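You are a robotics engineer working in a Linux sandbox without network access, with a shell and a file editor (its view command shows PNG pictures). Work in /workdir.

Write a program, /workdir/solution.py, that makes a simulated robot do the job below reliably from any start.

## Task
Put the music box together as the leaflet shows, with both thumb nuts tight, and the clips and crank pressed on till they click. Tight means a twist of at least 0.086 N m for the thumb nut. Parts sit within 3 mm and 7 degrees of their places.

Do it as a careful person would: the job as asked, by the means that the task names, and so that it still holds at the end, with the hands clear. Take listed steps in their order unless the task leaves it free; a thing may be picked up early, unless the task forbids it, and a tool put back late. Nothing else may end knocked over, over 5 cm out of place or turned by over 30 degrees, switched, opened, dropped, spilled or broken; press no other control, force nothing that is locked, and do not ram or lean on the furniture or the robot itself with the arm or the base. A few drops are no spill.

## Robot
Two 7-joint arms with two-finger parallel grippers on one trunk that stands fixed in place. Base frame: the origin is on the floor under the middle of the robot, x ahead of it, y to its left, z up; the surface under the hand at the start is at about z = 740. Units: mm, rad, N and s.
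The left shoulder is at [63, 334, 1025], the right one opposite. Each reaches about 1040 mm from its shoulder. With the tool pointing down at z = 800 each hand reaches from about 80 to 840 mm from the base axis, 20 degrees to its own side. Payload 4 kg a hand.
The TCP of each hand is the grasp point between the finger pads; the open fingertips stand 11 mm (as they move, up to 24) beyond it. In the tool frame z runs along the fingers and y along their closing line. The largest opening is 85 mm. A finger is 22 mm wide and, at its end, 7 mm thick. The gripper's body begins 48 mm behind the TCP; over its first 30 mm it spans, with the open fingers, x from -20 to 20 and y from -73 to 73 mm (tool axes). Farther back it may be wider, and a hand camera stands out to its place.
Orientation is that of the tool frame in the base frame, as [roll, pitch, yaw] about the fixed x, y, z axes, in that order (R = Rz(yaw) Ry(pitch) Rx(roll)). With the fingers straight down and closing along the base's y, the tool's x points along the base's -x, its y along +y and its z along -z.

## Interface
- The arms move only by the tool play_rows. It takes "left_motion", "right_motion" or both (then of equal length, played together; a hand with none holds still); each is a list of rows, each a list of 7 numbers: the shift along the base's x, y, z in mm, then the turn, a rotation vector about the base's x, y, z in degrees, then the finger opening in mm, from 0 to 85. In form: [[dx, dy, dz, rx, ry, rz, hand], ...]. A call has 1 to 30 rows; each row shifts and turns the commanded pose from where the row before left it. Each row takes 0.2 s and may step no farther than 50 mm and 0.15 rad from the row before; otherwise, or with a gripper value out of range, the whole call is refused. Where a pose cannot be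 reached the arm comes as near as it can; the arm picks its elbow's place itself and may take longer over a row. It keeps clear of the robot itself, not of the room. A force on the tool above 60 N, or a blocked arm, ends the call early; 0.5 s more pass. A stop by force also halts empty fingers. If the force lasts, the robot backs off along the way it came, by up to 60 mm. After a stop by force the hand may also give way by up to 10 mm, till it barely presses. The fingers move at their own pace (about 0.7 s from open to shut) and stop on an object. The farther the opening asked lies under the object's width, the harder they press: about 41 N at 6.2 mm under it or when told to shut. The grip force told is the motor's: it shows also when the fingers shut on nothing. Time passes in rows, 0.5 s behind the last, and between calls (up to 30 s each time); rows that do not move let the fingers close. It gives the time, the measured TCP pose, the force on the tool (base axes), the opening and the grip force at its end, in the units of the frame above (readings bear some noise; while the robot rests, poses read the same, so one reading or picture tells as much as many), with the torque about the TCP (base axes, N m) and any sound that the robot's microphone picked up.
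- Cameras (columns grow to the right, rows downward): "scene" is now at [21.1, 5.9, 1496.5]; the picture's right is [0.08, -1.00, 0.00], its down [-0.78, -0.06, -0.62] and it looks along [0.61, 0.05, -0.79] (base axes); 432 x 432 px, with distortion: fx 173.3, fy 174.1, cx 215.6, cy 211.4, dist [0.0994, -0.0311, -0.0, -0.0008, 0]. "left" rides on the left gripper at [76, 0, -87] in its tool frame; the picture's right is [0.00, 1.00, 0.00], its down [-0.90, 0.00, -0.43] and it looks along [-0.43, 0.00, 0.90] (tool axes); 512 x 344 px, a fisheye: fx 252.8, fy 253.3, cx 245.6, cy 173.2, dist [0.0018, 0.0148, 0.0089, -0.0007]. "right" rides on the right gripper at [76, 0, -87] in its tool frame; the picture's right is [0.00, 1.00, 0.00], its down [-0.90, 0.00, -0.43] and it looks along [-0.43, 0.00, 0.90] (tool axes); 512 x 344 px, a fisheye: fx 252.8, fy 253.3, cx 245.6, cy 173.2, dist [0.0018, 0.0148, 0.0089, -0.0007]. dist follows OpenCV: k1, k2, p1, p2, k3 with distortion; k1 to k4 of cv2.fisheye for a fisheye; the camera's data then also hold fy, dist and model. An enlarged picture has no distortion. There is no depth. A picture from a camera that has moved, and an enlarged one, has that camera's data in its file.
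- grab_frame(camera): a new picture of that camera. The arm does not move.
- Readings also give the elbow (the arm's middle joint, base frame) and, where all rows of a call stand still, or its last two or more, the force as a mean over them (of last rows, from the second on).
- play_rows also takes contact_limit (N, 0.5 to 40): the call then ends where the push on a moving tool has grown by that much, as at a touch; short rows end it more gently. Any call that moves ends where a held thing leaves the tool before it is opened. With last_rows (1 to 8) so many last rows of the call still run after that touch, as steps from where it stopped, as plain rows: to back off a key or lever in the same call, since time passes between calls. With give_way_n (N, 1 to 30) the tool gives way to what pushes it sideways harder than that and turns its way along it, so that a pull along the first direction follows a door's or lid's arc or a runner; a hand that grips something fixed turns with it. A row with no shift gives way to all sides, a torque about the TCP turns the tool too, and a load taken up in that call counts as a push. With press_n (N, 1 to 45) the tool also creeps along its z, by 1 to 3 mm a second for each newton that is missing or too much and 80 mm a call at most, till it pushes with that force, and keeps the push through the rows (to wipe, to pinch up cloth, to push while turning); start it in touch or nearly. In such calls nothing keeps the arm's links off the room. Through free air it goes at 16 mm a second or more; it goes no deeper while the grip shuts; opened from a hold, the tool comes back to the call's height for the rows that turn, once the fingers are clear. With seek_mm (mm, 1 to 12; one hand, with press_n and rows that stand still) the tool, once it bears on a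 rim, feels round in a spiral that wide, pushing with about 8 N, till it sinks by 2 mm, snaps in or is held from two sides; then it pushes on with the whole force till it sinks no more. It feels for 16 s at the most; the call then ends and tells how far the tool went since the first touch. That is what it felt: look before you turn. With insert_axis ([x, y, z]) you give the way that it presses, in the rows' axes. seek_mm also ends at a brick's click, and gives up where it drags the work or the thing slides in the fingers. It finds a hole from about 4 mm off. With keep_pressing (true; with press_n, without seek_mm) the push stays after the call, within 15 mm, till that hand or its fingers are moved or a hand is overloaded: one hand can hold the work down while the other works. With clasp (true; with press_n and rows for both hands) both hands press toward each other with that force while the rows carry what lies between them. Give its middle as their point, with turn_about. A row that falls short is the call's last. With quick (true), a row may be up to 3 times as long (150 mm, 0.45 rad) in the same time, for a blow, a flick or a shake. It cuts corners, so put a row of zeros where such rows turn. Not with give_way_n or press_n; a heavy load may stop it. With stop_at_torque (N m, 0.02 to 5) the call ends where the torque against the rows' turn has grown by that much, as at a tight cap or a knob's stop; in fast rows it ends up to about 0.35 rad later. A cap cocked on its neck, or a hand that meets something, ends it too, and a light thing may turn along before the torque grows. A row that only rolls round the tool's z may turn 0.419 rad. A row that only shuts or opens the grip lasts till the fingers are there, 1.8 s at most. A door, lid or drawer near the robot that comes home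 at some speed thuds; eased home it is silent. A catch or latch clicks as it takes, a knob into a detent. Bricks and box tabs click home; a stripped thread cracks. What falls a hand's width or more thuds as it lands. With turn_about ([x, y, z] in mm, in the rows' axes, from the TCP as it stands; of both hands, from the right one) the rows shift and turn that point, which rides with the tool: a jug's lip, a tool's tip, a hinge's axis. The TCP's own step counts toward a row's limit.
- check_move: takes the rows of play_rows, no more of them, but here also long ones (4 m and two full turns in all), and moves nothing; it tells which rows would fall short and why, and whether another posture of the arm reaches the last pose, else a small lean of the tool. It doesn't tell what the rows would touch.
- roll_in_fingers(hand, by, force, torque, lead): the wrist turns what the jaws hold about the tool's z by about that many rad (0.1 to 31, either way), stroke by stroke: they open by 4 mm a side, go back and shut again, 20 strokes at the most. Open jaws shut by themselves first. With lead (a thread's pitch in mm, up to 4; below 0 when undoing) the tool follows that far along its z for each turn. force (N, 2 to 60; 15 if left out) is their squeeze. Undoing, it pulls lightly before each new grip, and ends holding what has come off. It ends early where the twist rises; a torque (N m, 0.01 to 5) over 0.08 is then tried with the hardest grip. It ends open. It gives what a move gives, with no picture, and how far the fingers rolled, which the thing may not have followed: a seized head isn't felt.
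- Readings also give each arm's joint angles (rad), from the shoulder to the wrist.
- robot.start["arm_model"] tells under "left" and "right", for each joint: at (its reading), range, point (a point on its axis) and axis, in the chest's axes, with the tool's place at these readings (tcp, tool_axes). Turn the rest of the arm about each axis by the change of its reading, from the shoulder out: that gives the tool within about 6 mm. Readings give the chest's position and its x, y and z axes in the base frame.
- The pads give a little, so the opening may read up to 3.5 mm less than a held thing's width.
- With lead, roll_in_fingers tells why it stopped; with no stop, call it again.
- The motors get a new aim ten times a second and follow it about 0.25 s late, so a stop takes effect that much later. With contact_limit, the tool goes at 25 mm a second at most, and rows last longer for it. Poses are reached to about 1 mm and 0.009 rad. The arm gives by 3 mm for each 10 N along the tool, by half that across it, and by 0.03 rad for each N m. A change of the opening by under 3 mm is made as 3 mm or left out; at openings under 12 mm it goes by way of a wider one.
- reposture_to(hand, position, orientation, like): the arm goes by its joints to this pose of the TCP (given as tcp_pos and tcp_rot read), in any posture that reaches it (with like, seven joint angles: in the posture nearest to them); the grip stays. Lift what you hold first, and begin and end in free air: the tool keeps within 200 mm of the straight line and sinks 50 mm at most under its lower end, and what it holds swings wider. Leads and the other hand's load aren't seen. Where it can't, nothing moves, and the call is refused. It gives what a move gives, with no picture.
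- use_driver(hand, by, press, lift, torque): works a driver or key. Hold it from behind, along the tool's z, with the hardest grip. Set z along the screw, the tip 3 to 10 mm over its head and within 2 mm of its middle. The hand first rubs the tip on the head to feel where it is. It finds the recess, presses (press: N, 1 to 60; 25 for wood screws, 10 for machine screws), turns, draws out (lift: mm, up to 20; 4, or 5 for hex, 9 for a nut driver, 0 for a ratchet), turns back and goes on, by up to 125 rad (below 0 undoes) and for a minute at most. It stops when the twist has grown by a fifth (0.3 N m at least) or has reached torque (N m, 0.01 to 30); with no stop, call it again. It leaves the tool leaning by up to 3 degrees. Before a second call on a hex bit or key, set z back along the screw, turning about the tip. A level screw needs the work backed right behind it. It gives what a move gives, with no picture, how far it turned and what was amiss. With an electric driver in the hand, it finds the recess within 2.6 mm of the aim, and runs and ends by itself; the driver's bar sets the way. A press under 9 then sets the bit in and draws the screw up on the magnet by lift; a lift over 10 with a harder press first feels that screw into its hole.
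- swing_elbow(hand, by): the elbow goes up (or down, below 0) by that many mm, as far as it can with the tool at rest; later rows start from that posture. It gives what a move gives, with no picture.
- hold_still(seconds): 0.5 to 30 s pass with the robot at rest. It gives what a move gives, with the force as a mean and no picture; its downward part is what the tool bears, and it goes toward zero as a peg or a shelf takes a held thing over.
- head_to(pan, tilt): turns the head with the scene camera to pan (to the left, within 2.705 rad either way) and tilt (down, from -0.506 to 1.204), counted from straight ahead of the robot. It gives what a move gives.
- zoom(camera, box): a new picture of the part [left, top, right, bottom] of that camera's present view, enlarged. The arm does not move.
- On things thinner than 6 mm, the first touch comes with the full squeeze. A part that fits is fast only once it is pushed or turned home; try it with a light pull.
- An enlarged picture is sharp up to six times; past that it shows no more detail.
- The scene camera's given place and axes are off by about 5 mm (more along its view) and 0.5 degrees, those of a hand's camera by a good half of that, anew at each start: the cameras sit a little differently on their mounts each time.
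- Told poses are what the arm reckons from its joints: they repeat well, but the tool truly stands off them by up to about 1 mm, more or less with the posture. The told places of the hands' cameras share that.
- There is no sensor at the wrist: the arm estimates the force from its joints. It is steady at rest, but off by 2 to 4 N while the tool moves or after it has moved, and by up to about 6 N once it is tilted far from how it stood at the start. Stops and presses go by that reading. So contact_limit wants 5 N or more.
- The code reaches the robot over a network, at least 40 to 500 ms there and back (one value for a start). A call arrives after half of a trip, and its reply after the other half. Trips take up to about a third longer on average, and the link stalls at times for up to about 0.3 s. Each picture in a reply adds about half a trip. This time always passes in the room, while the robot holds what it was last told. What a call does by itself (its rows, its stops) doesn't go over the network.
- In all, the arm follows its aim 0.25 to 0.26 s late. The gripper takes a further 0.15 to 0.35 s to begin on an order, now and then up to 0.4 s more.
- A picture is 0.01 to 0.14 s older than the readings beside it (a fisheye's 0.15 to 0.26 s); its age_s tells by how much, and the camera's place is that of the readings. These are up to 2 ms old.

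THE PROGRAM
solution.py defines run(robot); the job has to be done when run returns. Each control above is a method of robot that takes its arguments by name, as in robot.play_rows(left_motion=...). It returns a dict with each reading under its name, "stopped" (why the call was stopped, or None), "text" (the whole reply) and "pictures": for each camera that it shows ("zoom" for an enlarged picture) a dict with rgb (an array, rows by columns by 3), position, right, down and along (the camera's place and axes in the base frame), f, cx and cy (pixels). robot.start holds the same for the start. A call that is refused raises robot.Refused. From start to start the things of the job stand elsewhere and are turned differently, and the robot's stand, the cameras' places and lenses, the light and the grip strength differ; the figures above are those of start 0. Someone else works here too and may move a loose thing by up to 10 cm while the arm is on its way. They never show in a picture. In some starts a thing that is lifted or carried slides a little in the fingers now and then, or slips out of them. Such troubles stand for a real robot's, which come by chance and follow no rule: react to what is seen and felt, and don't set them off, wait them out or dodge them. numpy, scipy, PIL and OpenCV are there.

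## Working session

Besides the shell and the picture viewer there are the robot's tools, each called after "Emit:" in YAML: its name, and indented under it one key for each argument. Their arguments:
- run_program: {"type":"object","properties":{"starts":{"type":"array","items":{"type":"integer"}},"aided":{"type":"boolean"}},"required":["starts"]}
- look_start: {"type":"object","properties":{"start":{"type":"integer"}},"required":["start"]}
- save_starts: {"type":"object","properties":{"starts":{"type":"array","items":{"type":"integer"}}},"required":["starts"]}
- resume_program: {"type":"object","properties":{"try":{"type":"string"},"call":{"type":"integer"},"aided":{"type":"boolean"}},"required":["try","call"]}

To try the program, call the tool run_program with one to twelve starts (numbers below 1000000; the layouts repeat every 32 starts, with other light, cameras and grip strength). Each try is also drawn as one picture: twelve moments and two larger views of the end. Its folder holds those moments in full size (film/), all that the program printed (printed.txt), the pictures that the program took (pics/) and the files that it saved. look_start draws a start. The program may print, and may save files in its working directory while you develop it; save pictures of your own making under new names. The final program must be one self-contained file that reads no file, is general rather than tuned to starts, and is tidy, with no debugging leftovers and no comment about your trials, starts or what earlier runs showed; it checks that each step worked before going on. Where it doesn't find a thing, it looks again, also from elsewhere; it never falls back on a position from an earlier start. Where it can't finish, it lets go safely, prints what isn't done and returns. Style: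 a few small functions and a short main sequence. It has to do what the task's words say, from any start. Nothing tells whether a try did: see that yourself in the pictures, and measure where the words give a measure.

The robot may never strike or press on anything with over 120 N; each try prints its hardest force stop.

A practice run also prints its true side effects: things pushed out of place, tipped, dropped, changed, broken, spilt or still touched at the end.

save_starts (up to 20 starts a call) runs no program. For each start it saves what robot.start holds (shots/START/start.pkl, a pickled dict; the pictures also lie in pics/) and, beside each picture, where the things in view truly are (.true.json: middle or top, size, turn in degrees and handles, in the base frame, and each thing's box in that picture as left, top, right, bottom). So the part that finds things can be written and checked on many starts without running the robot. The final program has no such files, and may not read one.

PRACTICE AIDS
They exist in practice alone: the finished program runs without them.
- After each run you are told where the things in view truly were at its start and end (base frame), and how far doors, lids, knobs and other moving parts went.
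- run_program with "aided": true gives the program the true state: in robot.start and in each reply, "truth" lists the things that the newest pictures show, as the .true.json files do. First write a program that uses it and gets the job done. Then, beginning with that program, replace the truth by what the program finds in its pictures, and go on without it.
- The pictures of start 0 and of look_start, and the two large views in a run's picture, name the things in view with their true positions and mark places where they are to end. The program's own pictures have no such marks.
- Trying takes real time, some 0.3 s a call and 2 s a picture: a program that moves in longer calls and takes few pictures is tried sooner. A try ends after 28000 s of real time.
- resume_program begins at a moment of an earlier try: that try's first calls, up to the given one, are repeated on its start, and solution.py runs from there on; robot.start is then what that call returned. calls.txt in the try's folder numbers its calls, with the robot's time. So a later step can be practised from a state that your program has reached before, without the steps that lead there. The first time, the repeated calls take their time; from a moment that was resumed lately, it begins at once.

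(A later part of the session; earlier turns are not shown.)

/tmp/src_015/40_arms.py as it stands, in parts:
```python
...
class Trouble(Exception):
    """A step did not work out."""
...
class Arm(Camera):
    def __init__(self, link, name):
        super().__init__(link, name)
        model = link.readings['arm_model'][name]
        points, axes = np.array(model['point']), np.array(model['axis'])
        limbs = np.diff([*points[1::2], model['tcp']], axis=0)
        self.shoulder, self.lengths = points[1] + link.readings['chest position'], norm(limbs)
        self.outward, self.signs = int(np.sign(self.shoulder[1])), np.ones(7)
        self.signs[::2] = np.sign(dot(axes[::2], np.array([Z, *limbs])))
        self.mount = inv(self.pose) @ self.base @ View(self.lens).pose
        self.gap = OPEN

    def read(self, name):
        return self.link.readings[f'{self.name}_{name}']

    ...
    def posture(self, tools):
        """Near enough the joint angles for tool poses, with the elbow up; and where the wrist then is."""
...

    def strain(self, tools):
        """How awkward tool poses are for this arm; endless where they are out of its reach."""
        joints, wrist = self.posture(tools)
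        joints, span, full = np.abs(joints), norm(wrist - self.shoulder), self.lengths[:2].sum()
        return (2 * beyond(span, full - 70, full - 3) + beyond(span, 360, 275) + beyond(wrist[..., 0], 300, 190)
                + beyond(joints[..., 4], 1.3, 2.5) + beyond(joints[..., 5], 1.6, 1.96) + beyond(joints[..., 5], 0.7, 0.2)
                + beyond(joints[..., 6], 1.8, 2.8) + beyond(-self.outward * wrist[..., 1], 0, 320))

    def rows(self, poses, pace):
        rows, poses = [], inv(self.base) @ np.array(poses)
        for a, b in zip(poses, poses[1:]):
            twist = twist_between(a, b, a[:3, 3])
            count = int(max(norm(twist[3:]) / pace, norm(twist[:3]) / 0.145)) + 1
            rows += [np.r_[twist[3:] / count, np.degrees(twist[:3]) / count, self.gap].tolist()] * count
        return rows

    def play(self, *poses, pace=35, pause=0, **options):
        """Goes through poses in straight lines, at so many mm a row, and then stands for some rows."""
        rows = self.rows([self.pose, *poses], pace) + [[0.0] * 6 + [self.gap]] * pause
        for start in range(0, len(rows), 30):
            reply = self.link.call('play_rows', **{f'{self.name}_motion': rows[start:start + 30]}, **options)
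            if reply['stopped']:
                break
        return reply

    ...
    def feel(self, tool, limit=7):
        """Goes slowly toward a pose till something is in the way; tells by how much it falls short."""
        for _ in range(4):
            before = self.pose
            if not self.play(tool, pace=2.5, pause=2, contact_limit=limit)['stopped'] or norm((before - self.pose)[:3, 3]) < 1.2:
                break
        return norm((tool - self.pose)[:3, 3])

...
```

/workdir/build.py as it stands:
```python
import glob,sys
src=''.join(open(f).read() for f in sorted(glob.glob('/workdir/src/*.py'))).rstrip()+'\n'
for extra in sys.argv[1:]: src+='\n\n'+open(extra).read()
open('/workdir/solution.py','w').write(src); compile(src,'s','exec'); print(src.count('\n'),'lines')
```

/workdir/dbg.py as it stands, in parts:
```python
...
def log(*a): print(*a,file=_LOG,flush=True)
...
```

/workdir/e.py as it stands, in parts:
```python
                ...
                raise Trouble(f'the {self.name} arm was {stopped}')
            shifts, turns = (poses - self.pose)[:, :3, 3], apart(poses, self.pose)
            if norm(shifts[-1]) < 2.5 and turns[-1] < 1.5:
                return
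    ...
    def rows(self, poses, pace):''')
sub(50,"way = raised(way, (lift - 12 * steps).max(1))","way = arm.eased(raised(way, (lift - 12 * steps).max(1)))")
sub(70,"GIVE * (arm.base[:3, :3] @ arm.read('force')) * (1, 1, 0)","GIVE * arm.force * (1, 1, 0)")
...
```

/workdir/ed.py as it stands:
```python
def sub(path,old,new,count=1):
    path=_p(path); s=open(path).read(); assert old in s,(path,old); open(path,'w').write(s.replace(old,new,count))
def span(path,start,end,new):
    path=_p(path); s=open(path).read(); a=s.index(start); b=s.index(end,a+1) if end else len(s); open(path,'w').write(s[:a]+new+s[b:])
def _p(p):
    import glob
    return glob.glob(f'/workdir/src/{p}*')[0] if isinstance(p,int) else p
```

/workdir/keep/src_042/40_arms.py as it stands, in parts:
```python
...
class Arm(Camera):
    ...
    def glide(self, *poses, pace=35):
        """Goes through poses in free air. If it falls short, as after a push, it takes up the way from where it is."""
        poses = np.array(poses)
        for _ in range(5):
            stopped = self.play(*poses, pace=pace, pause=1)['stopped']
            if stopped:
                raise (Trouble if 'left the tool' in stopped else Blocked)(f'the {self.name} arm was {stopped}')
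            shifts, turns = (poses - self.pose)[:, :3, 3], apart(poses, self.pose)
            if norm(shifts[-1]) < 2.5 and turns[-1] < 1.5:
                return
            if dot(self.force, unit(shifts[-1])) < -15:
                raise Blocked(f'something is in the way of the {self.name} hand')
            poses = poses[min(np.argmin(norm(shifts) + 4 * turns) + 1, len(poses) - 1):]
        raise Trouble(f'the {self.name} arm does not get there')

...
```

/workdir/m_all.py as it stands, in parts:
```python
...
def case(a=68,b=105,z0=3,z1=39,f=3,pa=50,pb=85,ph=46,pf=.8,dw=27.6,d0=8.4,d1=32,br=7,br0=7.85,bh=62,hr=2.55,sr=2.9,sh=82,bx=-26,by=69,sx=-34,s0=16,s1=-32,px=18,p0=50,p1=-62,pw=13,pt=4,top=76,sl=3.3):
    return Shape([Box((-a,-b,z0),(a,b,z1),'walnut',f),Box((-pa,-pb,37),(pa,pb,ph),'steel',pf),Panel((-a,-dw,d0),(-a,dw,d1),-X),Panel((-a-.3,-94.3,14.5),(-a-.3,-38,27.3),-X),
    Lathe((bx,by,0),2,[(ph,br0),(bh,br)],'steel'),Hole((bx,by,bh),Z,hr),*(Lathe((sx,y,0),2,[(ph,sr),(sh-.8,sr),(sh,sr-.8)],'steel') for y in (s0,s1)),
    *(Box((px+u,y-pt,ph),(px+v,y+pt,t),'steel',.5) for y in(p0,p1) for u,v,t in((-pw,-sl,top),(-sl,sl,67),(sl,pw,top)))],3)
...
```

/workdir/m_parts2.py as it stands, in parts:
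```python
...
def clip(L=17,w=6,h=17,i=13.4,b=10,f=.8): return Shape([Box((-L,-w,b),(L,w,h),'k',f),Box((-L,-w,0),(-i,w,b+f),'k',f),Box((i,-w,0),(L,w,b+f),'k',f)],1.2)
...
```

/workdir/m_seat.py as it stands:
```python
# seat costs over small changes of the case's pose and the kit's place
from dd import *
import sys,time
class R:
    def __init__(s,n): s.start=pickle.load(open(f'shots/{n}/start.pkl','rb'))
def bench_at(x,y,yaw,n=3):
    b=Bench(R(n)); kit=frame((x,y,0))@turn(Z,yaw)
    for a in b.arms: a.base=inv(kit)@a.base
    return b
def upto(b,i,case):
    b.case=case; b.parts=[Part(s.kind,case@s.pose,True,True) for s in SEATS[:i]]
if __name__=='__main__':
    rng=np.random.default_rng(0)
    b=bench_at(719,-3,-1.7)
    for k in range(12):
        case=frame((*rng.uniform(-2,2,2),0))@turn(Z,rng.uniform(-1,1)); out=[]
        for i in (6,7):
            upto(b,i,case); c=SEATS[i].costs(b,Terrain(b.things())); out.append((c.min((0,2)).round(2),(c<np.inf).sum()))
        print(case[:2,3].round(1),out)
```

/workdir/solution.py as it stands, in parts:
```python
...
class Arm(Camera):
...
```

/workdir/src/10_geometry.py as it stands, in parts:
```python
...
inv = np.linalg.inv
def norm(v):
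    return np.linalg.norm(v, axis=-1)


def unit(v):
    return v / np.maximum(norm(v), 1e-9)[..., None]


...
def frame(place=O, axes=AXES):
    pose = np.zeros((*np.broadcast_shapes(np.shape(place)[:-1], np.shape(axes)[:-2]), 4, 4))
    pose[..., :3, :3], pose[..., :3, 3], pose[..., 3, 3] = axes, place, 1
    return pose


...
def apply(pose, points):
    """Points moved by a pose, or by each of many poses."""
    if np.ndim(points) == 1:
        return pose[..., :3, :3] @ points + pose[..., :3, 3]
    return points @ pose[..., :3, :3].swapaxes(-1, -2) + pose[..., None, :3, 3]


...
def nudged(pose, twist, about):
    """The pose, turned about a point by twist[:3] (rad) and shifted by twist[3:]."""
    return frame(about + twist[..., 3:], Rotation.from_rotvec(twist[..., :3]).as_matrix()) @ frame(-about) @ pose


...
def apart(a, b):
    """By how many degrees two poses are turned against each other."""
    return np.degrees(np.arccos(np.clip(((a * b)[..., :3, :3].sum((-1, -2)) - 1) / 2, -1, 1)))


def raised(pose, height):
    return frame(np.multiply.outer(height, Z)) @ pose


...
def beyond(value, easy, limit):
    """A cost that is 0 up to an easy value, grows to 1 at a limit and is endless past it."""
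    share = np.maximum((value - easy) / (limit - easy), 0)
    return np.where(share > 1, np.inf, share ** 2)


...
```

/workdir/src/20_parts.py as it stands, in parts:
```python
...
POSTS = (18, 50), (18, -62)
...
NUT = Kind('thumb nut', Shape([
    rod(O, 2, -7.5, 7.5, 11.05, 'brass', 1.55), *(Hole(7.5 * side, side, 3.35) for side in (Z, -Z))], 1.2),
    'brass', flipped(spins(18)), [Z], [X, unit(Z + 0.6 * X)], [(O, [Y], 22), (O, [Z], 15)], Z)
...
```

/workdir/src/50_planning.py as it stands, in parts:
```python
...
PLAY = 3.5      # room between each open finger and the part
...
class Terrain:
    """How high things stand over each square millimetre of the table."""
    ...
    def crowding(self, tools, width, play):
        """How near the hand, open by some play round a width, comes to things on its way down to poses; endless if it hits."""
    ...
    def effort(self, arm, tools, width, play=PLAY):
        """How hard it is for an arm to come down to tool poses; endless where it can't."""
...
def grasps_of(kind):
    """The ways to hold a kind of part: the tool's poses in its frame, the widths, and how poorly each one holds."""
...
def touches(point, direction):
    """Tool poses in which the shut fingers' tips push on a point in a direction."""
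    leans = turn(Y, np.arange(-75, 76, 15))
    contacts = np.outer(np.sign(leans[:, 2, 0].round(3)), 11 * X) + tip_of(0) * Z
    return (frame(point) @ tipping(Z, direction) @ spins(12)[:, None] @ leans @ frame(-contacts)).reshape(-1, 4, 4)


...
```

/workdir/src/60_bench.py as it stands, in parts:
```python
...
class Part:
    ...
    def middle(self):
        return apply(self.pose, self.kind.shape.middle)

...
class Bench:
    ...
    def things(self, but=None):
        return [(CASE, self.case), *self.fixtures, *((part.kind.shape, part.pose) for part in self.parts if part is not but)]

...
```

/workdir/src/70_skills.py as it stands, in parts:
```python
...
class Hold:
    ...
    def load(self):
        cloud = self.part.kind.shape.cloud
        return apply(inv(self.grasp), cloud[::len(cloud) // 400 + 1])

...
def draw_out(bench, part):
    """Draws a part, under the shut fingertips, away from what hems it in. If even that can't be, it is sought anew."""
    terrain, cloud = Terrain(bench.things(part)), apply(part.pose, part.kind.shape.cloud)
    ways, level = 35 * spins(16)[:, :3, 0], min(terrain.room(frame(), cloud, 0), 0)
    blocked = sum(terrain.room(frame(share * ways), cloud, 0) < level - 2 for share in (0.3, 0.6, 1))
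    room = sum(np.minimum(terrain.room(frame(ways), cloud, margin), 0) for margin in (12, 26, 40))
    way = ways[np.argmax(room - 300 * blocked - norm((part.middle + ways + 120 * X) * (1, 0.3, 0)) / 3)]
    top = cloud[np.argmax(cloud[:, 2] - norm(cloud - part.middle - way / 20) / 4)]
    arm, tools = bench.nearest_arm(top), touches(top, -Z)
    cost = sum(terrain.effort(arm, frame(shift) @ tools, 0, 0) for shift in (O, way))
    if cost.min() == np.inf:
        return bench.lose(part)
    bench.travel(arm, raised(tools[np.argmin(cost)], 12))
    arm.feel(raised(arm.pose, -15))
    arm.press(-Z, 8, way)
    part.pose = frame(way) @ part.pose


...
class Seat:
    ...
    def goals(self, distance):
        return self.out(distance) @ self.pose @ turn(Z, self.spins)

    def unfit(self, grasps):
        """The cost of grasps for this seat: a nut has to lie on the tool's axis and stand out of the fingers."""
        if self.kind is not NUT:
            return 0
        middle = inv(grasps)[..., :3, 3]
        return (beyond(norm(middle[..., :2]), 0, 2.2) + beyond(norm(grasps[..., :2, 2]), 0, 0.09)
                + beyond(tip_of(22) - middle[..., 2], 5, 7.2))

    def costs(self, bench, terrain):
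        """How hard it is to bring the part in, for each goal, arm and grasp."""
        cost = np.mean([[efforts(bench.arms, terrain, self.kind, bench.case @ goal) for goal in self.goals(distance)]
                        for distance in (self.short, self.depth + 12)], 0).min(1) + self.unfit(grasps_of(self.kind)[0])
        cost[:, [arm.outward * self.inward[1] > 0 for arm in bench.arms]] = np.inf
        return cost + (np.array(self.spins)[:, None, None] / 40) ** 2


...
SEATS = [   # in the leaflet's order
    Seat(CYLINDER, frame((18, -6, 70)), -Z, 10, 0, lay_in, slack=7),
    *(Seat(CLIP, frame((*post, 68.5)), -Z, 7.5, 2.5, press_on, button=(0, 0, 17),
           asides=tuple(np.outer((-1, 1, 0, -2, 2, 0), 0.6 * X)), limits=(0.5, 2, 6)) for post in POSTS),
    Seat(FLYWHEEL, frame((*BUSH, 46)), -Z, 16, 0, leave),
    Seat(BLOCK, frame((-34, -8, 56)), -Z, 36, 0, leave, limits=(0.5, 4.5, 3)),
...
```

```bash
cd /workdir && cat src/10_geometry.py | sed -n '1,140p'; cat > m_seat2.py <<'EOF'
from m_seat import *
b=bench_at(719,-3,-1.7); upto(b,6,frame((1,0,0))); seat=SEATS[6]; T=Terrain(b.things())
g,w,p=grasps_of(NUT); ok=seat.unfit(g)<np.inf
print(len(g),ok.sum(),[(inv(x)[:3,3].round(1),x[:3,2].round(2)) for x in g[ok]],seat.unfit(g)[ok],p[ok])
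print('lengths',b.arms[0].lengths,b.arms[0].lengths[:2].sum())
for d in (seat.short,seat.depth+12):
  for arm in b.arms:
    tools=(b.case@seat.goals(d)[0]@NUT.twins)[:,None]@g[ok]; tools=tools.reshape(-1,4,4); tools=tools[tools[:,2,2]<0]
    for h in (0,50):
        j,wr=arm.posture(raised(tools,h)); print(d,arm.name,h,'span',norm(wr-arm.shoulder).min().round(1),'strain',arm.strain(raised(tools,h)).min().round(2),'crowd',np.sort(T.crowding(tools,22,PLAY))[[0,5,10,20]].round(2))
EOF
python3 m_seat2.py; grep -h 'LEAF' runs/*/log.txt | sed 's/.*kit//' | tr -d '[]' | sort -n | awk '{print $1,$2}' | tr '\n' ';'
```

```text
"""Puts the music box together as its leaflet shows.

Every part is described as a few solids. Poses come from fitting these solids to enlarged camera pictures;
grasps are planned so that the hand is clear both where a part lies and where it goes. Lengths are in mm.
"""
import copy
import itertools
from contextlib import contextmanager, nullcontext, suppress
from dataclasses import dataclass
from functools import cache, cached_property, partial

import cv2
import numpy as np
from scipy.spatial.transform import Rotation

# ---------------------------------------------------------------- poses (4 x 4 matrices)

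O = np.zeros(3)
X, Y, Z = AXES = np.eye(3)
RANDOM = np.random.default_rng(0)
inv = np.linalg.inv


def norm(v):
    return np.linalg.norm(v, axis=-1)


def unit(v):
    return v / np.maximum(norm(v), 1e-9)[..., None]


def dot(a, b):
    return (a * b).sum(-1)


def frame(place=O, axes=AXES):
    pose = np.zeros((*np.broadcast_shapes(np.shape(place)[:-1], np.shape(axes)[:-2]), 4, 4))
    pose[..., :3, :3], pose[..., :3, 3], pose[..., 3, 3] = axes, place, 1
    return pose


def turn(axis, degrees):
    return frame(axes=Rotation.from_rotvec(unit(np.asarray(axis, float)) * np.radians(degrees)[..., None]).as_matrix())


def apply(pose, points):
    """Points moved by a pose, or by each of many poses."""
    if np.ndim(points) == 1:
        return pose[..., :3, :3] @ points + pose[..., :3, 3]
    return points @ pose[..., :3, :3].swapaxes(-1, -2) + pose[..., None, :3, 3]


def rotvec(pose):
    return Rotation.from_matrix(pose[..., :3, :3]).as_rotvec()


def between(a, b):
    """The angle between two directions, in degrees."""
    return np.degrees(np.arccos(np.clip(dot(unit(a), unit(b)), -1, 1)))


def angle_about(axis, a, b):
    return np.arctan2(dot(axis, np.cross(a, b)), dot(a, b))


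def tipping(a, b):
    """The shortest turn that takes direction a to direction b."""
    axis = np.cross(a, b)
    return turn(axis if norm(axis) > 1e-6 else np.cross(a, AXES[np.argmin(np.abs(a))]), between(a, b))


def nudged(pose, twist, about):
    """The pose, turned about a point by twist[:3] (rad) and shifted by twist[3:]."""
    return frame(about + twist[..., 3:], Rotation.from_rotvec(twist[..., :3]).as_matrix()) @ frame(-about) @ pose


def twist_between(a, b, about):
    """The twist with which nudged(a, twist, about) is b."""
    change = b @ inv(a)
    return np.r_[rotvec(change), apply(change, about) - about]


def apart(a, b):
    """By how many degrees two poses are turned against each other."""
    return np.degrees(np.arccos(np.clip(((a * b)[..., :3, :3].sum((-1, -2)) - 1) / 2, -1, 1)))


def raised(pose, height):
    return frame(np.multiply.outer(height, Z)) @ pose


def levelled(pose):
    """The pose, stood upright on the plane z = 0."""
    return frame(pose[:3, 3] * (1, 1, 0), (tipping(pose[:3, 2], Z) @ pose)[:3, :3])


def beyond(value, easy, limit):
    """A cost that is 0 up to an easy value, grows to 1 at a limit and is endless past it."""
    share = np.maximum((value - easy) / (limit - easy), 0)
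    return np.where(share > 1, np.inf, share ** 2)


def spread(low, high, step):
    """The middles of equal pieces, about one step long, between two values."""
    count = max(1, round(abs(high - low) / step))
    return low + (high - low) * (np.arange(count) + 0.5) / count


def directions(count):
    """Directions spread evenly over the sphere."""
    height, angle = spread(-1, 1, 2 / count), np.pi * (3 - 5 ** 0.5) * np.arange(count)
    return np.c_[np.sqrt(1 - height ** 2)[:, None] * np.c_[np.cos(angle), np.sin(angle)], height]


def drawn(weights, count):
    """Indices drawn evenly by weight."""
    return np.searchsorted(np.cumsum(weights), spread(0, 1, 1 / count) * np.sum(weights))


# ---------------------------------------------------------------- solids

SIGHTS = directions(160)
SAMPLES = 48
COLOURS = {  # least and most brightness, red over green and green over blue: logarithms, counted from the mat's
    'mat': ((-9, -0.1, -0.1), (0.4, 0.07, 0.11)), 'pine': ((-0.9, 0.2, 0.4), (9, 0.42, 0.7)),
    'black': ((-9, 0.03, 0.11), (-0.1, 0.28, 0.38)), 'steel': ((-0.1, 0.03, 0.11), (9, 0.22, 0.4)),
    'brass': ((-9, 0.1, 0.7), (9, 0.48, 9)), 'copper': ((-9, 0.46, 0.45), (9, 0.9, 9)),
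    'walnut': ((-9, 0.3, 0.25), (0.4, 0.55, 0.55)), 'red': ((-9, 0.62, 0), (9, 9, 0.45))}


@dataclass
class Box:
    """A box between two corners, with rounded edges (one radius, or one for each axis)."""
    low: tuple
    high: tuple
    colour: str
    fillet: object = 0.0

    def edges(self, step):
        """Yields point, tangent, the normals of the two faces that meet there, and the radius of the rounding."""
2626 10 [(array([ 0. ,  0. , 27.1]), array([0., 0., 1.])), (array([ 0. ,  0. , 25.6]), array([0., 0., 1.])), (array([ 0. ,  0. , 23.6]), array([0., 0., 1.])), (array([ 0. ,  0. , 21.6]), array([0., 0., 1.])), (array([ 0. ,  0. , 19.6]), array([0., 0., 1.])), (array([ 0. ,  0. , 27.1]), array([ 0.,  0., -1.])), (array([ 0. ,  0. , 25.6]), array([ 0.,  0., -1.])), (array([-0. ,  0. , 23.6]), array([ 0.,  0., -1.])), (array([-0. ,  0. , 21.6]), array([ 0.,  0., -1.])), (array([-0. ,  0. , 19.6]), array([ 0.,  0., -1.]))] [0. 0. 0. 0. 0. 0. 0. 0. 0. 0.] [2.28 1.73 1.2  0.77 0.3  2.28 1.73 1.2  0.77 0.3 ]
lengths [420.77 314.39 309.5 ] 735.1546331426614
6 left 0 span 718.6 strain 1.27 crowd [0. 0. 0. 0.]
6 left 50 span 729.8 strain 1.93 crowd [0. 0. 0. 0.]
6 right 0 span 730.8 strain 1.93 crowd [0. 0. 0. 0.]
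6 right 50 span 741.9 strain inf crowd [0. 0. 0. 0.]
22 left 0 span 721.8 strain 1.43 crowd [0. 0. 0. 0.]
22 left 50 span 734.1 strain inf crowd [0. 0. 0. 0.]
22 right 0 span 734.0 strain inf crowd [0. 0. 0. 0.]
22 right 50 span 746.1 strain inf crowd [0. 0. 0. 0.]
574. -8.;580. -12.;580. -42.;580. -42.;581. -43.;582. -43.;583. -105.;584. 78.;585. -44.;586. 75.;592. -13.;593. -18.;593. -18.;594. -53.;595. -93.;600. -88.;607. 79.;620. -1.;620. 56.;621. -102.;622. -1.;622. -3.;625. 46.;628. -9.;628. -99.;633. 55.;635. 56.;647. 44.;648. -70.;650. -76.;650. -76.;650. -76.;650. -76.;651. 90.;651. 90.;652. 84.;652. 90.;653. -37.;653. -38.;655. 62.;658. 44.;658. 45.;660. -46.;662. 21.;662. 55.;662. 55.;662. -65.;665. 41.;669. 19.;669. -77.;669. -77.;669. -77.;670. -77.;673. -0.;674. -77.;692. 20.;698. 18.;701. 25.;703. 26.;703. -28.;704. 26.;705. 20.;705. 20.;706. 20.;710. -63.;717. -65.;718. 3.;718. -21.;718. -65.;719. -3.;719. -58.;728. -0.;733. -15.;
```

```bash
cd /workdir; for f in runs/*/log.txt; do echo "$(echo $f | sed 's/runs.//;s/.log.txt//') $(grep -h LEAF $f | head -1 | sed 's/.*kit//' | tr -d '[]')"; done | awk '$2>700' ; ls shots | wc -l; ls shots/3 shots/3/pics; python3 - <<'EOF'
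import json,glob
f=glob.glob('/workdir/shots/3/pics/*scene*.true.json')[0]; print(open(f).read()[:1200])
EOF
```

```text
014_start2  705.  20. 748.
014_start3  733. -15. 748.
015_start2  705.  20. 748.
016_start2  706.  20. 748.
016_start8  718. -65. 748.
017_start15  703. -28. 748.
017_start8  717. -65. 748.
020_start34  701.  25. 748.
020_start35  728.  -0. 748.
020_start40  719. -58. 748.
021_start45  703.  26. 748.
021_start47  718. -21. 748.
021_start66  704.  26. 748.
046_start104  710. -63. 748.
046_start121  718.   3. 748.
046_start99  719.  -3. 748.
60
shots/3:
pics
start.pkl

shots/3/pics:
000_left.json
000_left.png
000_left.true.json
000_right.json
000_right.png
000_right.true.json
000_scene.json
000_scene.png
000_scene.true.json
{"time_s": 0.0, "things": [{"name": "pin cylinder", "centre": [782.0, 298.0, 772.0], "size": [34.0, 34.0, 183.0], "yaw": -2.0, "tilt": 90, "foot_top_z": [752.0, 792.0], "box": [143, 199, 176, 206]}, {"name": "comb block", "centre": [709.0, 432.0, 756.0], "size": [70.0, 22.0, 20.0], "yaw": 99.0, "tilt": 9, "foot_top_z": [740.0, 772.0], "box": [125, 211, 140, 219]}, {"name": "steel comb", "centre": [596.0, 212.0, 759.0], "size": [70.0, 44.0, 6.0], "yaw": -92.0, "tilt": 0, "foot_top_z": [756.0, 762.0], "box": [163, 226, 178, 234]}, {"name": "flywheel", "centre": [563.0, 13.0, 767.0], "size": [22.0, 22.0, 38.0], "yaw": 4.0, "tilt": 0, "foot_top_z": [748.0, 786.0]}, {"name": "trinket drawer", "centre": [621.0, -413.0, 761.0], "size": [62.0, 84.0, 28.0], "yaw": -90.0, "tilt": 2, "foot_top_z": [746.0, 777.0], "box": [282, 215, 299, 229]}, {"name": "clear cover", "centre": [832.0, -319.0, 788.0], "size": [178.0, 108.0, 82.0], "yaw": -25.0, "tilt": 4, "foot_top_z": [740.0, 837.0], "box": [251, 182, 274, 207]}, {"name": "bearing clip", "centre":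 [635.0, 291.0, 754.0], "size": [12.0, 34.0, 17.0], "yaw": -176.0, "tilt": 90, "foot_top_z": [748.0, 760.0], "box": [153, 222, 160, 227]}, {"name": "
```

Emit:
save_starts:
  starts: [131,163,195,227,259,291,136,168,200,232,143,175,207,239,153,185,217,249,130,141]

```text
shots/131: start.pkl, pics/000_scene.true.json, pics/000_right.true.json, pics/000_left.true.json
shots/163: start.pkl, pics/000_scene.true.json, pics/000_right.true.json, pics/000_left.true.json
shots/195: start.pkl, pics/000_scene.true.json, pics/000_right.true.json, pics/000_left.true.json
shots/227: start.pkl, pics/000_scene.true.json, pics/000_right.true.json, pics/000_left.true.json
shots/259: start.pkl, pics/000_scene.true.json, pics/000_right.true.json, pics/000_left.true.json
shots/291: start.pkl, pics/000_scene.true.json, pics/000_right.true.json, pics/000_left.true.json
shots/136: start.pkl, pics/000_scene.true.json, pics/000_right.true.json, pics/000_left.true.json
shots/168: start.pkl, pics/000_scene.true.json, pics/000_right.true.json, pics/000_left.true.json
shots/200: start.pkl, pics/000_scene.true.json, pics/000_right.true.json, pics/000_left.true.json
shots/232: start.pkl, pics/000_scene.true.json, pics/000_right.true.json, pics/000_left.true.json
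shots/143: start.pkl, pics/000_scene.true.json, pics/000_right.true.json, pics/000_left.true.json
shots/175: start.pkl, pics/000_scene.true.json, pics/000_right.true.json, pics/000_left.true.json
shots/207: start.pkl, pics/000_scene.true.json, pics/000_right.true.json, pics/000_left.true.json
shots/239: start.pkl, pics/000_scene.true.json, pics/000_right.true.json, pics/000_left.true.json
shots/153: start.pkl, pics/000_scene.true.json, pics/000_right.true.json, pics/000_left.true.json
shots/185: start.pkl, pics/000_scene.true.json, pics/000_right.true.json, pics/000_left.true.json
shots/217: start.pkl, pics/000_scene.true.json, pics/000_right.true.json, pics/000_left.true.json
shots/249: start.pkl, pics/000_scene.true.json, pics/000_right.true.json, pics/000_left.true.json
shots/130: start.pkl, pics/000_scene.true.json, pics/000_right.true.json, pics/000_left.true.json
shots/141: start.pkl, pics/000_scene.true.json, pics/000_right.true.json, pics/000_left.true.json
```

```bash
cd /workdir && cat > m_kits.py <<'EOF'
import json,glob,pickle,numpy as np
def truth(n):
    T={}
    for f in glob.glob(f'/workdir/shots/{n}/pics/*.true.json'):
        for t in json.load(open(f))['things']:
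            if 'centre' in t and not any(np.allclose(t['centre'],u['centre']) for u in T.get(t['name'],[])): T.setdefault(t['name'],[]).append(t)
    return T
NS=sorted((int(p.split('/')[-1]) for p in glob.glob('/workdir/shots/*')),key=lambda n:(n%32,n))
if __name__=='__main__':
    print(list(truth(3)))
    for L in range(32):
        o=[]
        for n in [n for n in NS if n%32==L]:
            T=truth(n); c=[v for k,v in T.items() if 'case' in k]; s=pickle.load(open(f'shots/{n}/start.pkl','rb'))
            if c: o.append(f"{c[0][0]['centre'][0]:.0f},{c[0][0]['centre'][1]:.0f},{c[0][0]['yaw']:.0f} z{s['chest position'][2]:.0f}")
        print(L,' | '.join(o))
EOF
python3 m_kits.py
```

```text
['pin cylinder', 'comb block', 'steel comb', 'flywheel', 'trinket drawer', 'clear cover', 'bearing clip', 'thumb nut', 'crank', 'music box work board', 'music box case']Traceback (most recent call last):
  File "/workdir/m_kits.py", line 14, in <module>
    T=truth(n); c=[v for k,v in T.items() if 'case' in k]; s=pickle.load(open(f'shots/{n}/start.pkl','rb'))
                                                                         ~~~~^^^^^^^^^^^^^^^^^^^^^^^^^^^^^
FileNotFoundError: [Errno 2] No such file or directory: 'shots/32/start.pkl'
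```

```bash
cd /workdir && sed -i "s#glob.glob('/workdir/shots/\*'))#[q[:-10] for q in glob.glob('/workdir/shots/*/start.pkl')])#" m_kits.py && python3 m_kits.py
```

```text
['pin cylinder', 'comb block', 'steel comb', 'flywheel', 'trinket drawer', 'clear cover', 'bearing clip', 'thumb nut', 'crank', 'music box work board', 'music box case']
0 645,83,-85 z1025
1 617,-99,-90 z1025
2 697,18,-92 z1025 | 697,18,-92 z1025
3 719,-2,-92 z1025 | 719,-3,-92 z1025 | 719,-3,-92 z1025 | 719,-3,-92 z1025 | 719,-2,-92 z1025 | 719,-2,-92 z1025 | 719,-2,-92 z1025
4 589,-102,-90 z1025
5 585,75,-90 z1025
6 649,44,-90 z1025
7 578,-49,-95 z1025
8 713,-61,-88 z1025 | 713,-61,-88 z1025 | 713,-61,-88 z1025 | 713,-61,-88 z1025
9 617,-4,-89 z1025
10 666,-77,-87 z1025
11 666,13,-95 z1025
12 637,53,-91 z1025
13 693,22,-94 z1025 | 693,22,-94 z1025
14 646,-71,-92 z1025
15 709,-26,-89 z1025 | 709,-26,-89 z1025 | 709,-26,-89 z1025 | 709,-26,-89 z1025 | 709,-26,-89 z1025
16 623,48,-92 z1025
17 652,-43,-83 z1025
18 582,-14,-88 z1025
19 650,61,-85 z1025
20 
21 
22 
23 
24 
25 717,2,-85 z1025 | 717,2,-85 z1025 | 717,2,-85 z1025
26 
27 
28 
29 
30 
31 
```

Emit:
save_starts:
  starts: [20,21,22,23,24,25,26,27,28,29,30,31]

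```text
shots/20: start.pkl, pics/000_scene.true.json, pics/000_right.true.json, pics/000_left.true.json
shots/21: start.pkl, pics/000_scene.true.json, pics/000_right.true.json, pics/000_left.true.json
shots/22: start.pkl, pics/000_scene.true.json, pics/000_right.true.json, pics/000_left.true.json
shots/23: start.pkl, pics/000_scene.true.json, pics/000_right.true.json, pics/000_left.true.json
shots/24: start.pkl, pics/000_scene.true.json, pics/000_right.true.json, pics/000_left.true.json
shots/25: start.pkl, pics/000_scene.true.json, pics/000_right.true.json, pics/000_left.true.json
shots/26: start.pkl, pics/000_scene.true.json, pics/000_right.true.json, pics/000_left.true.json
shots/27: start.pkl, pics/000_scene.true.json, pics/000_right.true.json, pics/000_left.true.json
shots/28: start.pkl, pics/000_scene.true.json, pics/000_right.true.json, pics/000_left.true.json
shots/29: start.pkl, pics/000_scene.true.json, pics/000_right.true.json, pics/000_left.true.json
shots/30: start.pkl, pics/000_scene.true.json, pics/000_right.true.json, pics/000_left.true.json
shots/31: start.pkl, pics/000_scene.true.json, pics/000_right.true.json, pics/000_left.true.json
```

```bash
cd /workdir && cat > m_lay.py <<'EOF'
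from m_kits import *
import cv2
COL={'pin cylinder':(0,200,255),'comb block':(50,100,200),'steel comb':(200,200,200),'flywheel':(0,0,255),'trinket drawer':(0,255,0),'clear cover':(255,200,0),'bearing clip':(120,120,120),'thumb nut':(0,160,160),'crank':(255,0,255)}
im=np.zeros((640,1200,3),np.uint8); P=lambda x,y:(int(600-y),int(300-x))
cv2.rectangle(im,P(-205,-420),P(115,420),(90,60,30),1); cv2.rectangle(im,P(-68,-105),P(68,105),(255,255,255),1)
for L in range(32):
    T={}
    for n in [n for n in NS if n%32==L]:
        for k,v in truth(n).items():
            if len(v)>len(T.get(k,[])): T[k]=v
    c=T['music box case'][0]; a=np.radians(c['yaw']+90); Rm=np.array([[np.cos(a),np.sin(a)],[-np.sin(a),np.cos(a)]])
    o=[]
    for k in COL:
        for t in T.get(k,[]):
            x,y=Rm@(np.array(t['centre'][:2])-c['centre'][:2]); cv2.circle(im,P(x,y),4,COL[k],-1)
            if k in('crank','clear cover','trinket drawer'): cv2.putText(im,str(L),P(x,y-5),0,.45,COL[k],1); o.append(f'{k[-5:]} {x:.0f},{y:.0f}')
    print(L,c['centre'][:2],c['yaw']+90,*o)
cv2.imwrite('v/a.png',im)
EOF
rm -f v/a.png; python3 m_lay.py
```

```text
0 [645.0, 83.0] 5.0 rawer -176,-384 cover 46,-278 crank -87,-264
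1 [617.0, -99.0] 0.0 rawer -139,-398 cover 47,-365 crank -53,-309
2 [697.0, 18.0] -2.0 rawer -164,-356 cover 115,-344 crank -33,-279
3 [719.0, -2.0] -2.0 rawer -84,-414 cover 124,-313 crank -56,-285
4 [589.0, -102.0] 0.0 rawer -118,-408 cover 31,-289 crank -49,-288
5 [585.0, 75.0] 0.0 rawer -128,-374 cover 30,-372 crank -138,-276
6 [649.0, 44.0] 0.0 rawer 99,-346 cover -11,-367 crank -175,-281
7 [578.0, -49.0] -5.0 rawer -101,-350 cover 98,-309 crank -34,-316
8 [713.0, -61.0] 2.0 rawer -159,-320 cover 112,-333 crank -54,-280
9 [617.0, -4.0] 1.0 rawer -152,-403 cover 47,-350 crank -158,-269
10 [666.0, -77.0] 3.0 rawer -155,-423 cover 7,-325 crank -155,-312
11 [666.0, 13.0] -5.0 rawer -40,-327 cover 105,-329 crank -145,-394
12 [637.0, 53.0] -1.0 rawer -167,-409 cover 68,-376 crank -63,-299
13 [693.0, 22.0] -4.0 rawer -165,-407 cover 15,-378 crank -99,-252
14 [646.0, -71.0] -2.0 rawer -148,-371 cover -9,-354 crank 108,-273
15 [709.0, -26.0] 1.0 rawer -169,-404 cover 124,-314 crank -176,-273
16 [623.0, 48.0] -2.0 rawer -95,-330 cover 112,-353 crank -133,-422
17 [652.0, -43.0] 7.0 rawer -159,-394 cover 35,-269 crank -69,-397
18 [582.0, -14.0] 2.0 rawer -97,-368 cover 80,-362 crank -108,-280
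19 [650.0, 61.0] 5.0 rawer -175,-291 cover 93,-314 crank -78,-268
20 [597.0, -86.0] -2.0 rawer -141,-415 cover 4,-378 crank -173,-306
21 [685.0, -45.0] 2.0 rawer -35,-329 cover 113,-340 crank -151,-328
22 [672.0, -120.0] -4.0 rawer -143,-374 cover 31,-355 crank -95,-252
23 [680.0, 6.0] -6.0 rawer -108,-370 cover 42,-382 crank -90,-285
24 [739.0, -121.0] -2.0 rawer -137,-370 cover 39,-378 crank -119,-247
25 [717.0, 2.0] 5.0 rawer -97,-402 cover 92,-344 crank -170,-264
26 [595.0, 110.0] 4.0 rawer -138,-394 cover -8,-317 crank -107,-281
27 [651.0, -18.0] 4.0 rawer -107,-390 cover 43,-332 crank -73,-277
28 [632.0, -27.0] 1.0 rawer -118,-409 cover 37,-393 crank -147,-305
29 [684.0, 20.0] -2.0 rawer -103,-407 cover 63,-320 crank -161,-265
30 [653.0, -141.0] -2.0 rawer -117,-327 cover 20,-369 crank 122,-282
31 [571.0, -74.0] 1.0 rawer -139,-367 cover 26,-320 crank -95,-260
```

View /workdir/v/a.png

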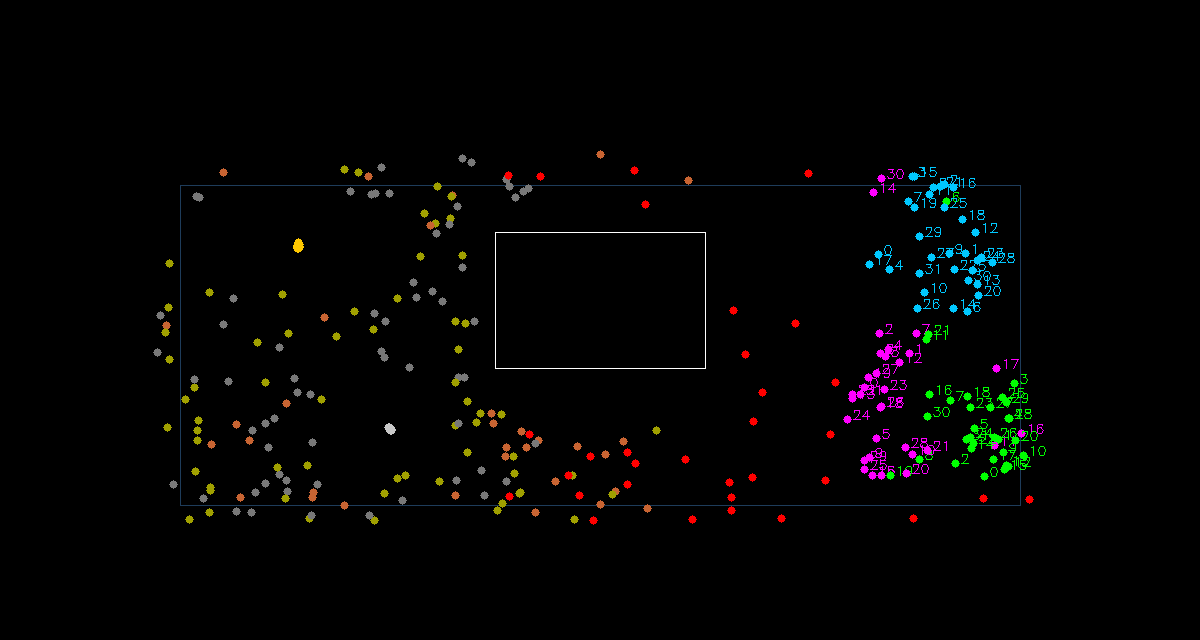

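```bash
cd /workdir && mkdir -p keep/src_046 && cp src/*.py keep/src_046/ && python3 - <<'EOF'
from ed import *
span(40,"    def strain(self, tools):","    def rows(self",'''    def strain(self, tools):
        """How awkward tool poses are for this arm; endless where they are out of its reach, even when eased."""
        joints, wrist = self.posture(tools)
        joints, span = np.abs(joints), norm(wrist - self.shoulder)
        return (4.5 * beyond(span - self.stretch, -60, 40) + 12 * beyond(span - self.stretch, 0, 40) + beyond(span, 360, 275)
                + beyond(joints[..., 4], 1.3, 2.5) + beyond(joints[..., 5], 1.6, 1.96) + beyond(joints[..., 5], 0.7, 0.2)
                + beyond(joints[..., 6], 1.8, 2.8)
                + beyond(wrist[..., 0], 300, 190) + beyond(-self.outward * wrist[..., 1], 0, 320))

    def eased(self, tools):
        """Tool poses, leant a little about the fingertips where they would stretch the arm too far."""
        reach = (self.posture(tools)[1] - self.shoulder) @ self.base[:3, :3].T
        lean = np.clip((norm(reach) - self.stretch) / (self.lengths[2] + 20), 0, 0.15)
        turns = lean[..., None] * unit(np.cross(tools[..., :3, 2], reach))
        return nudged(tools, np.concatenate([turns, 0 * turns], -1), apply(tools, 20 * Z))

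''')
sub(40,"        self.outward, self.signs =","        self.stretch = self.lengths[:2].sum() - 10     # how far from the shoulder the wrist is taken\n        self.outward, self.signs =")
sub(40,"self.rows([self.pose, *poses], pace)","self.rows([self.pose, *map(self.eased, poses)], pace)")
sub(40,"        poses = np.array(poses)\n        for _ in range(5):","        poses = self.eased(np.array(poses))\n        for _ in range(5):")
sub(40,"        return norm((tool - self.pose)[:3, 3])","        return norm((self.eased(tool) - self.pose)[:3, 3])")
sub(70,"""    room = sum(np.minimum(terrain.room(frame(ways)""","""    blocked += 4 * (ways[:, 0] < min(-170 - part.middle[0], -1))    # the table's edge is close before the board
    room = sum(np.minimum(terrain.room(frame(ways)""")
sub(70,"""        return cost + (np.array(self.spins)""","""        if cost.min() == np.inf:
            raise Trouble(f'no hand can get at the seat of the {self.kind.name}')
        return cost + (np.array(self.spins)""")
EOF
awk 'length>130' src/*.py; grep -n 'strain\|eased' src/*.py; sed -n '/def strain/,/def play/p' src/40_arms.py; python3 m_seat.py | head -4
```

```text
src/40_arms.py:98:    def strain(self, tools):
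src/40_arms.py:99:        """How awkward tool poses are for this arm; endless where they are out of its reach, even when eased."""
src/40_arms.py:107:    def eased(self, tools):
src/40_arms.py:124:        rows = self.rows([self.pose, *map(self.eased, poses)], pace) + [[0.0] * 6 + [self.gap]] * pause
src/40_arms.py:133:        poses = self.eased(np.array(poses))
src/40_arms.py:152:        return norm((self.eased(tool) - self.pose)[:3, 3])
src/50_planning.py:44:            cost[cost < np.inf] += arm.strain(raised(tools[cost < np.inf], height)) / 2
src/50_planning.py:165:        way = arm.eased(raised(way, (lift - 12 * steps).max(1)))
src/50_planning.py:166:        strain = np.minimum(arm.strain(way), 30)
src/50_planning.py:167:        options.append((strain.max() + strain.mean() + lift.max() / 100 + len(way) / 15, [*way, end]))
src/70_skills.py:100:        cost = np.minimum(terrain.effort(arm, tools, hold.width), 10 + arm.strain(tools) + tools[:, 2, 2])
    def strain(self, tools):
        """How awkward tool poses are for this arm; endless where they are out of its reach, even when eased."""
        joints, wrist = self.posture(tools)
        joints, span = np.abs(joints), norm(wrist - self.shoulder)
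        return (4.5 * beyond(span - self.stretch, -60, 40) + 12 * beyond(span - self.stretch, 0, 40) + beyond(span, 360, 275)
                + beyond(joints[..., 4], 1.3, 2.5) + beyond(joints[..., 5], 1.6, 1.96) + beyond(joints[..., 5], 0.7, 0.2)
                + beyond(joints[..., 6], 1.8, 2.8)
                + beyond(wrist[..., 0], 300, 190) + beyond(-self.outward * wrist[..., 1], 0, 320))

    def eased(self, tools):
        """Tool poses, leant a little about the fingertips where they would stretch the arm too far."""
        reach = (self.posture(tools)[1] - self.shoulder) @ self.base[:3, :3].T
        lean = np.clip((norm(reach) - self.stretch) / (self.lengths[2] + 20), 0, 0.15)
        turns = lean[..., None] * unit(np.cross(tools[..., :3, 2], reach))
        return nudged(tools, np.concatenate([turns, 0 * turns], -1), apply(tools, 20 * Z))

    def rows(self, poses, pace):
        rows, poses = [], inv(self.base) @ np.array(poses)
        for a, b in zip(poses, poses[1:]):
            twist = twist_between(a, b, a[:3, 3])
            count = int(max(norm(twist[3:]) / pace, norm(twist[:3]) / 0.145)) + 1
            rows += [np.r_[twist[3:] / count, np.degrees(twist[:3]) / count, self.gap].tolist()] * count
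        return rows

    def play(self, *poses, pace=35, pause=0, **options):
[ 0.5 -0.9] [(array([1.96, 4.07]), np.int64(20)), (array([7.04, 1.11]), np.int64(20))]
[-1.9  1.3] [(array([1.63, 3.61]), np.int64(20)), (array([6.35, 1.08]), np.int64(20))]
[0.4 0.9] [(array([1.86, 4.15]), np.int64(20)), (array([6.96, 1.16]), np.int64(20))]
[1.7 1.3] [(array([1.98, 4.68]), np.int64(20)), (array([7.02, 1.21]), np.int64(20))]
```

```bash
cd /workdir && python3 - <<'EOF'
from ed import *
sub(40,"        poses = self.eased(np.array(poses))\n","        poses = np.array(poses)\n")
sub(40,"            shifts, turns = (poses - self.pose)[:, :3, 3], apart(poses, self.pose)\n","            aims = self.eased(poses)\n            shifts, turns = (aims - self.pose)[:, :3, 3], apart(aims, self.pose)\n")
sub(50,"way = arm.eased(raised(way, (lift - 12 * steps).max(1)))","way = raised(way, (lift - 12 * steps).max(1))")
EOF
cat > m_far.py <<'EOF'
# least seat costs over kit places, and how far beyond the stretch the best poses are
from m_seat import *
for x,y,yaw in ((570,110,7),(570,-140,-7),(560,0,0),(719,-3,-2),(745,-16,0),(745,30,6),(745,120,-7),(745,120,7),(745,-140,7),(745,-140,-7)):
    b=bench_at(x,y,yaw); o=[]
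    for i,s in enumerate(SEATS):
        upto(b,i,frame())
        try: c=s.costs(b,Terrain(b.things()))+grasps_of(s.kind)[2]; o.append(f'{s.kind.name.split()[-1][:3]} {c.min():.1f}')
        except Trouble: o.append(s.kind.name+' NONE')
    for arm in b.arms:
        tools = touches(apply(b.case, np.array([*POSTS[arm.outward < 0], 85.5])), -Z); tools = tools[arm.outward * tools[:, 1, 2] < -0.45]
        o.append(f'hold {Terrain(b.things()).effort(arm, raised(tools, 8), 0, 0).min():.1f}')
    print(x,y,yaw,'|'.join(o),flush=True)
EOF
python3 m_far.py
```

```text
570 110 7 cyl 0.6|cli 0.1|cli 0.1|fly 0.0|blo 0.3|com 0.4|nut 0.3|nut 0.3|dra 0.7|cra 0.0|cov 0.0|hold 0.2|hold 0.2
570 -140 -7 cyl 0.6|cli 0.1|cli 0.1|fly 0.0|blo 0.3|com 0.4|nut 0.3|nut 0.3|dra 0.7|cra 0.0|cov 0.0|hold 0.2|hold 0.2
560 0 0 cyl 0.6|cli 0.1|cli 0.1|fly 0.0|blo 0.3|com 0.4|nut 0.3|nut 0.3|dra 0.7|cra 0.0|cov 0.0|hold 0.2|hold 0.2
719 -3 -2 cyl 0.8|cli 1.0|cli 0.6|fly 0.1|blo 0.4|com 0.6|nut 2.2|nut 1.4|dra 0.7|cra 0.2|cov 0.3|hold 0.4|hold 0.4
745 -16 0 cyl 1.6|cli 1.6|cli 1.4|fly 0.1|blo 0.5|com 0.6|nut 10.0|nut 3.2|dra 0.8|cra 0.4|cov 0.3|hold 0.4|hold 0.4
745 30 6 cyl 1.0|cli 0.7|cli 1.3|fly 0.1|blo 0.5|com 0.7|nut 3.6|nut 10.3|dra 0.8|cra 0.4|cov 0.3|hold 0.5|hold 0.4
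745 120 -7 cyl 1.3|cli 2.5|cli 0.9|fly 0.1|blo 0.4|com 0.6|nut 1.0|nut 1.4|dra 0.7|cra 0.4|cov 0.2|hold 0.4|hold 0.6
745 120 7 cyl 0.8|cli 0.7|cli 0.9|fly 0.1|blo 0.4|com 0.6|nut 1.0|nut 2.0|dra 0.7|cra 0.8|cov 0.2|hold 0.4|hold 0.4
745 -140 7 cyl 2.2|cli 1.0|cli 4.2|fly 0.1|blo 0.4|com 0.6|nut 1.0|nut 0.8|dra 0.7|cra 0.4|cov 0.2|hold 0.6|hold 0.4
745 -140 -7 cyl 0.8|cli 0.9|cli 0.6|fly 0.1|blo 0.4|com 0.6|nut 1.2|nut 0.6|dra 0.7|cra 0.2|cov 0.1|hold 0.4|hold 0.4
```

```bash
cd /workdir && nproc && free -g | head -2 && df -h . | tail -1 && python3 - <<'EOF'
import pickle
for n in (131,163,153,143): 
    s=pickle.load(open(f'/workdir/shots/{n}/start.pkl','rb')); print(n,s['pictures']['scene']['f'],s['pictures']['left']['f'])
EOF
```

```text
2
               total        used        free      shared  buff/cache   available
Mem:               3           0           3           0           0           3
/dev/vda        252G  3.2G   78G   4% /
131 185.3 252.8
163 171.5 252.8
153 173.1 252.8
143 174.0 252.8
```

```bash
cd /workdir && cat > x_short.py <<'EOF'
# dev: makes believe that the arms are shorter in two starts
_ai2=Arm.__init__
def _ai3(self,link,name):
    _ai2(self,link,name); cut={185.3:28,173.1:24}.get(round(link.robot.start['pictures']['scene']['f'],1),0); self.stretch-=cut
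    if cut: log('SHORTER',cut)
Arm.__init__=_ai3
EOF
python3 build.py dbg.py x_short.py && python3 -c "import ast;ast.parse(open('solution.py').read());print('ok')"
```

```text
1990 lines
ok
```

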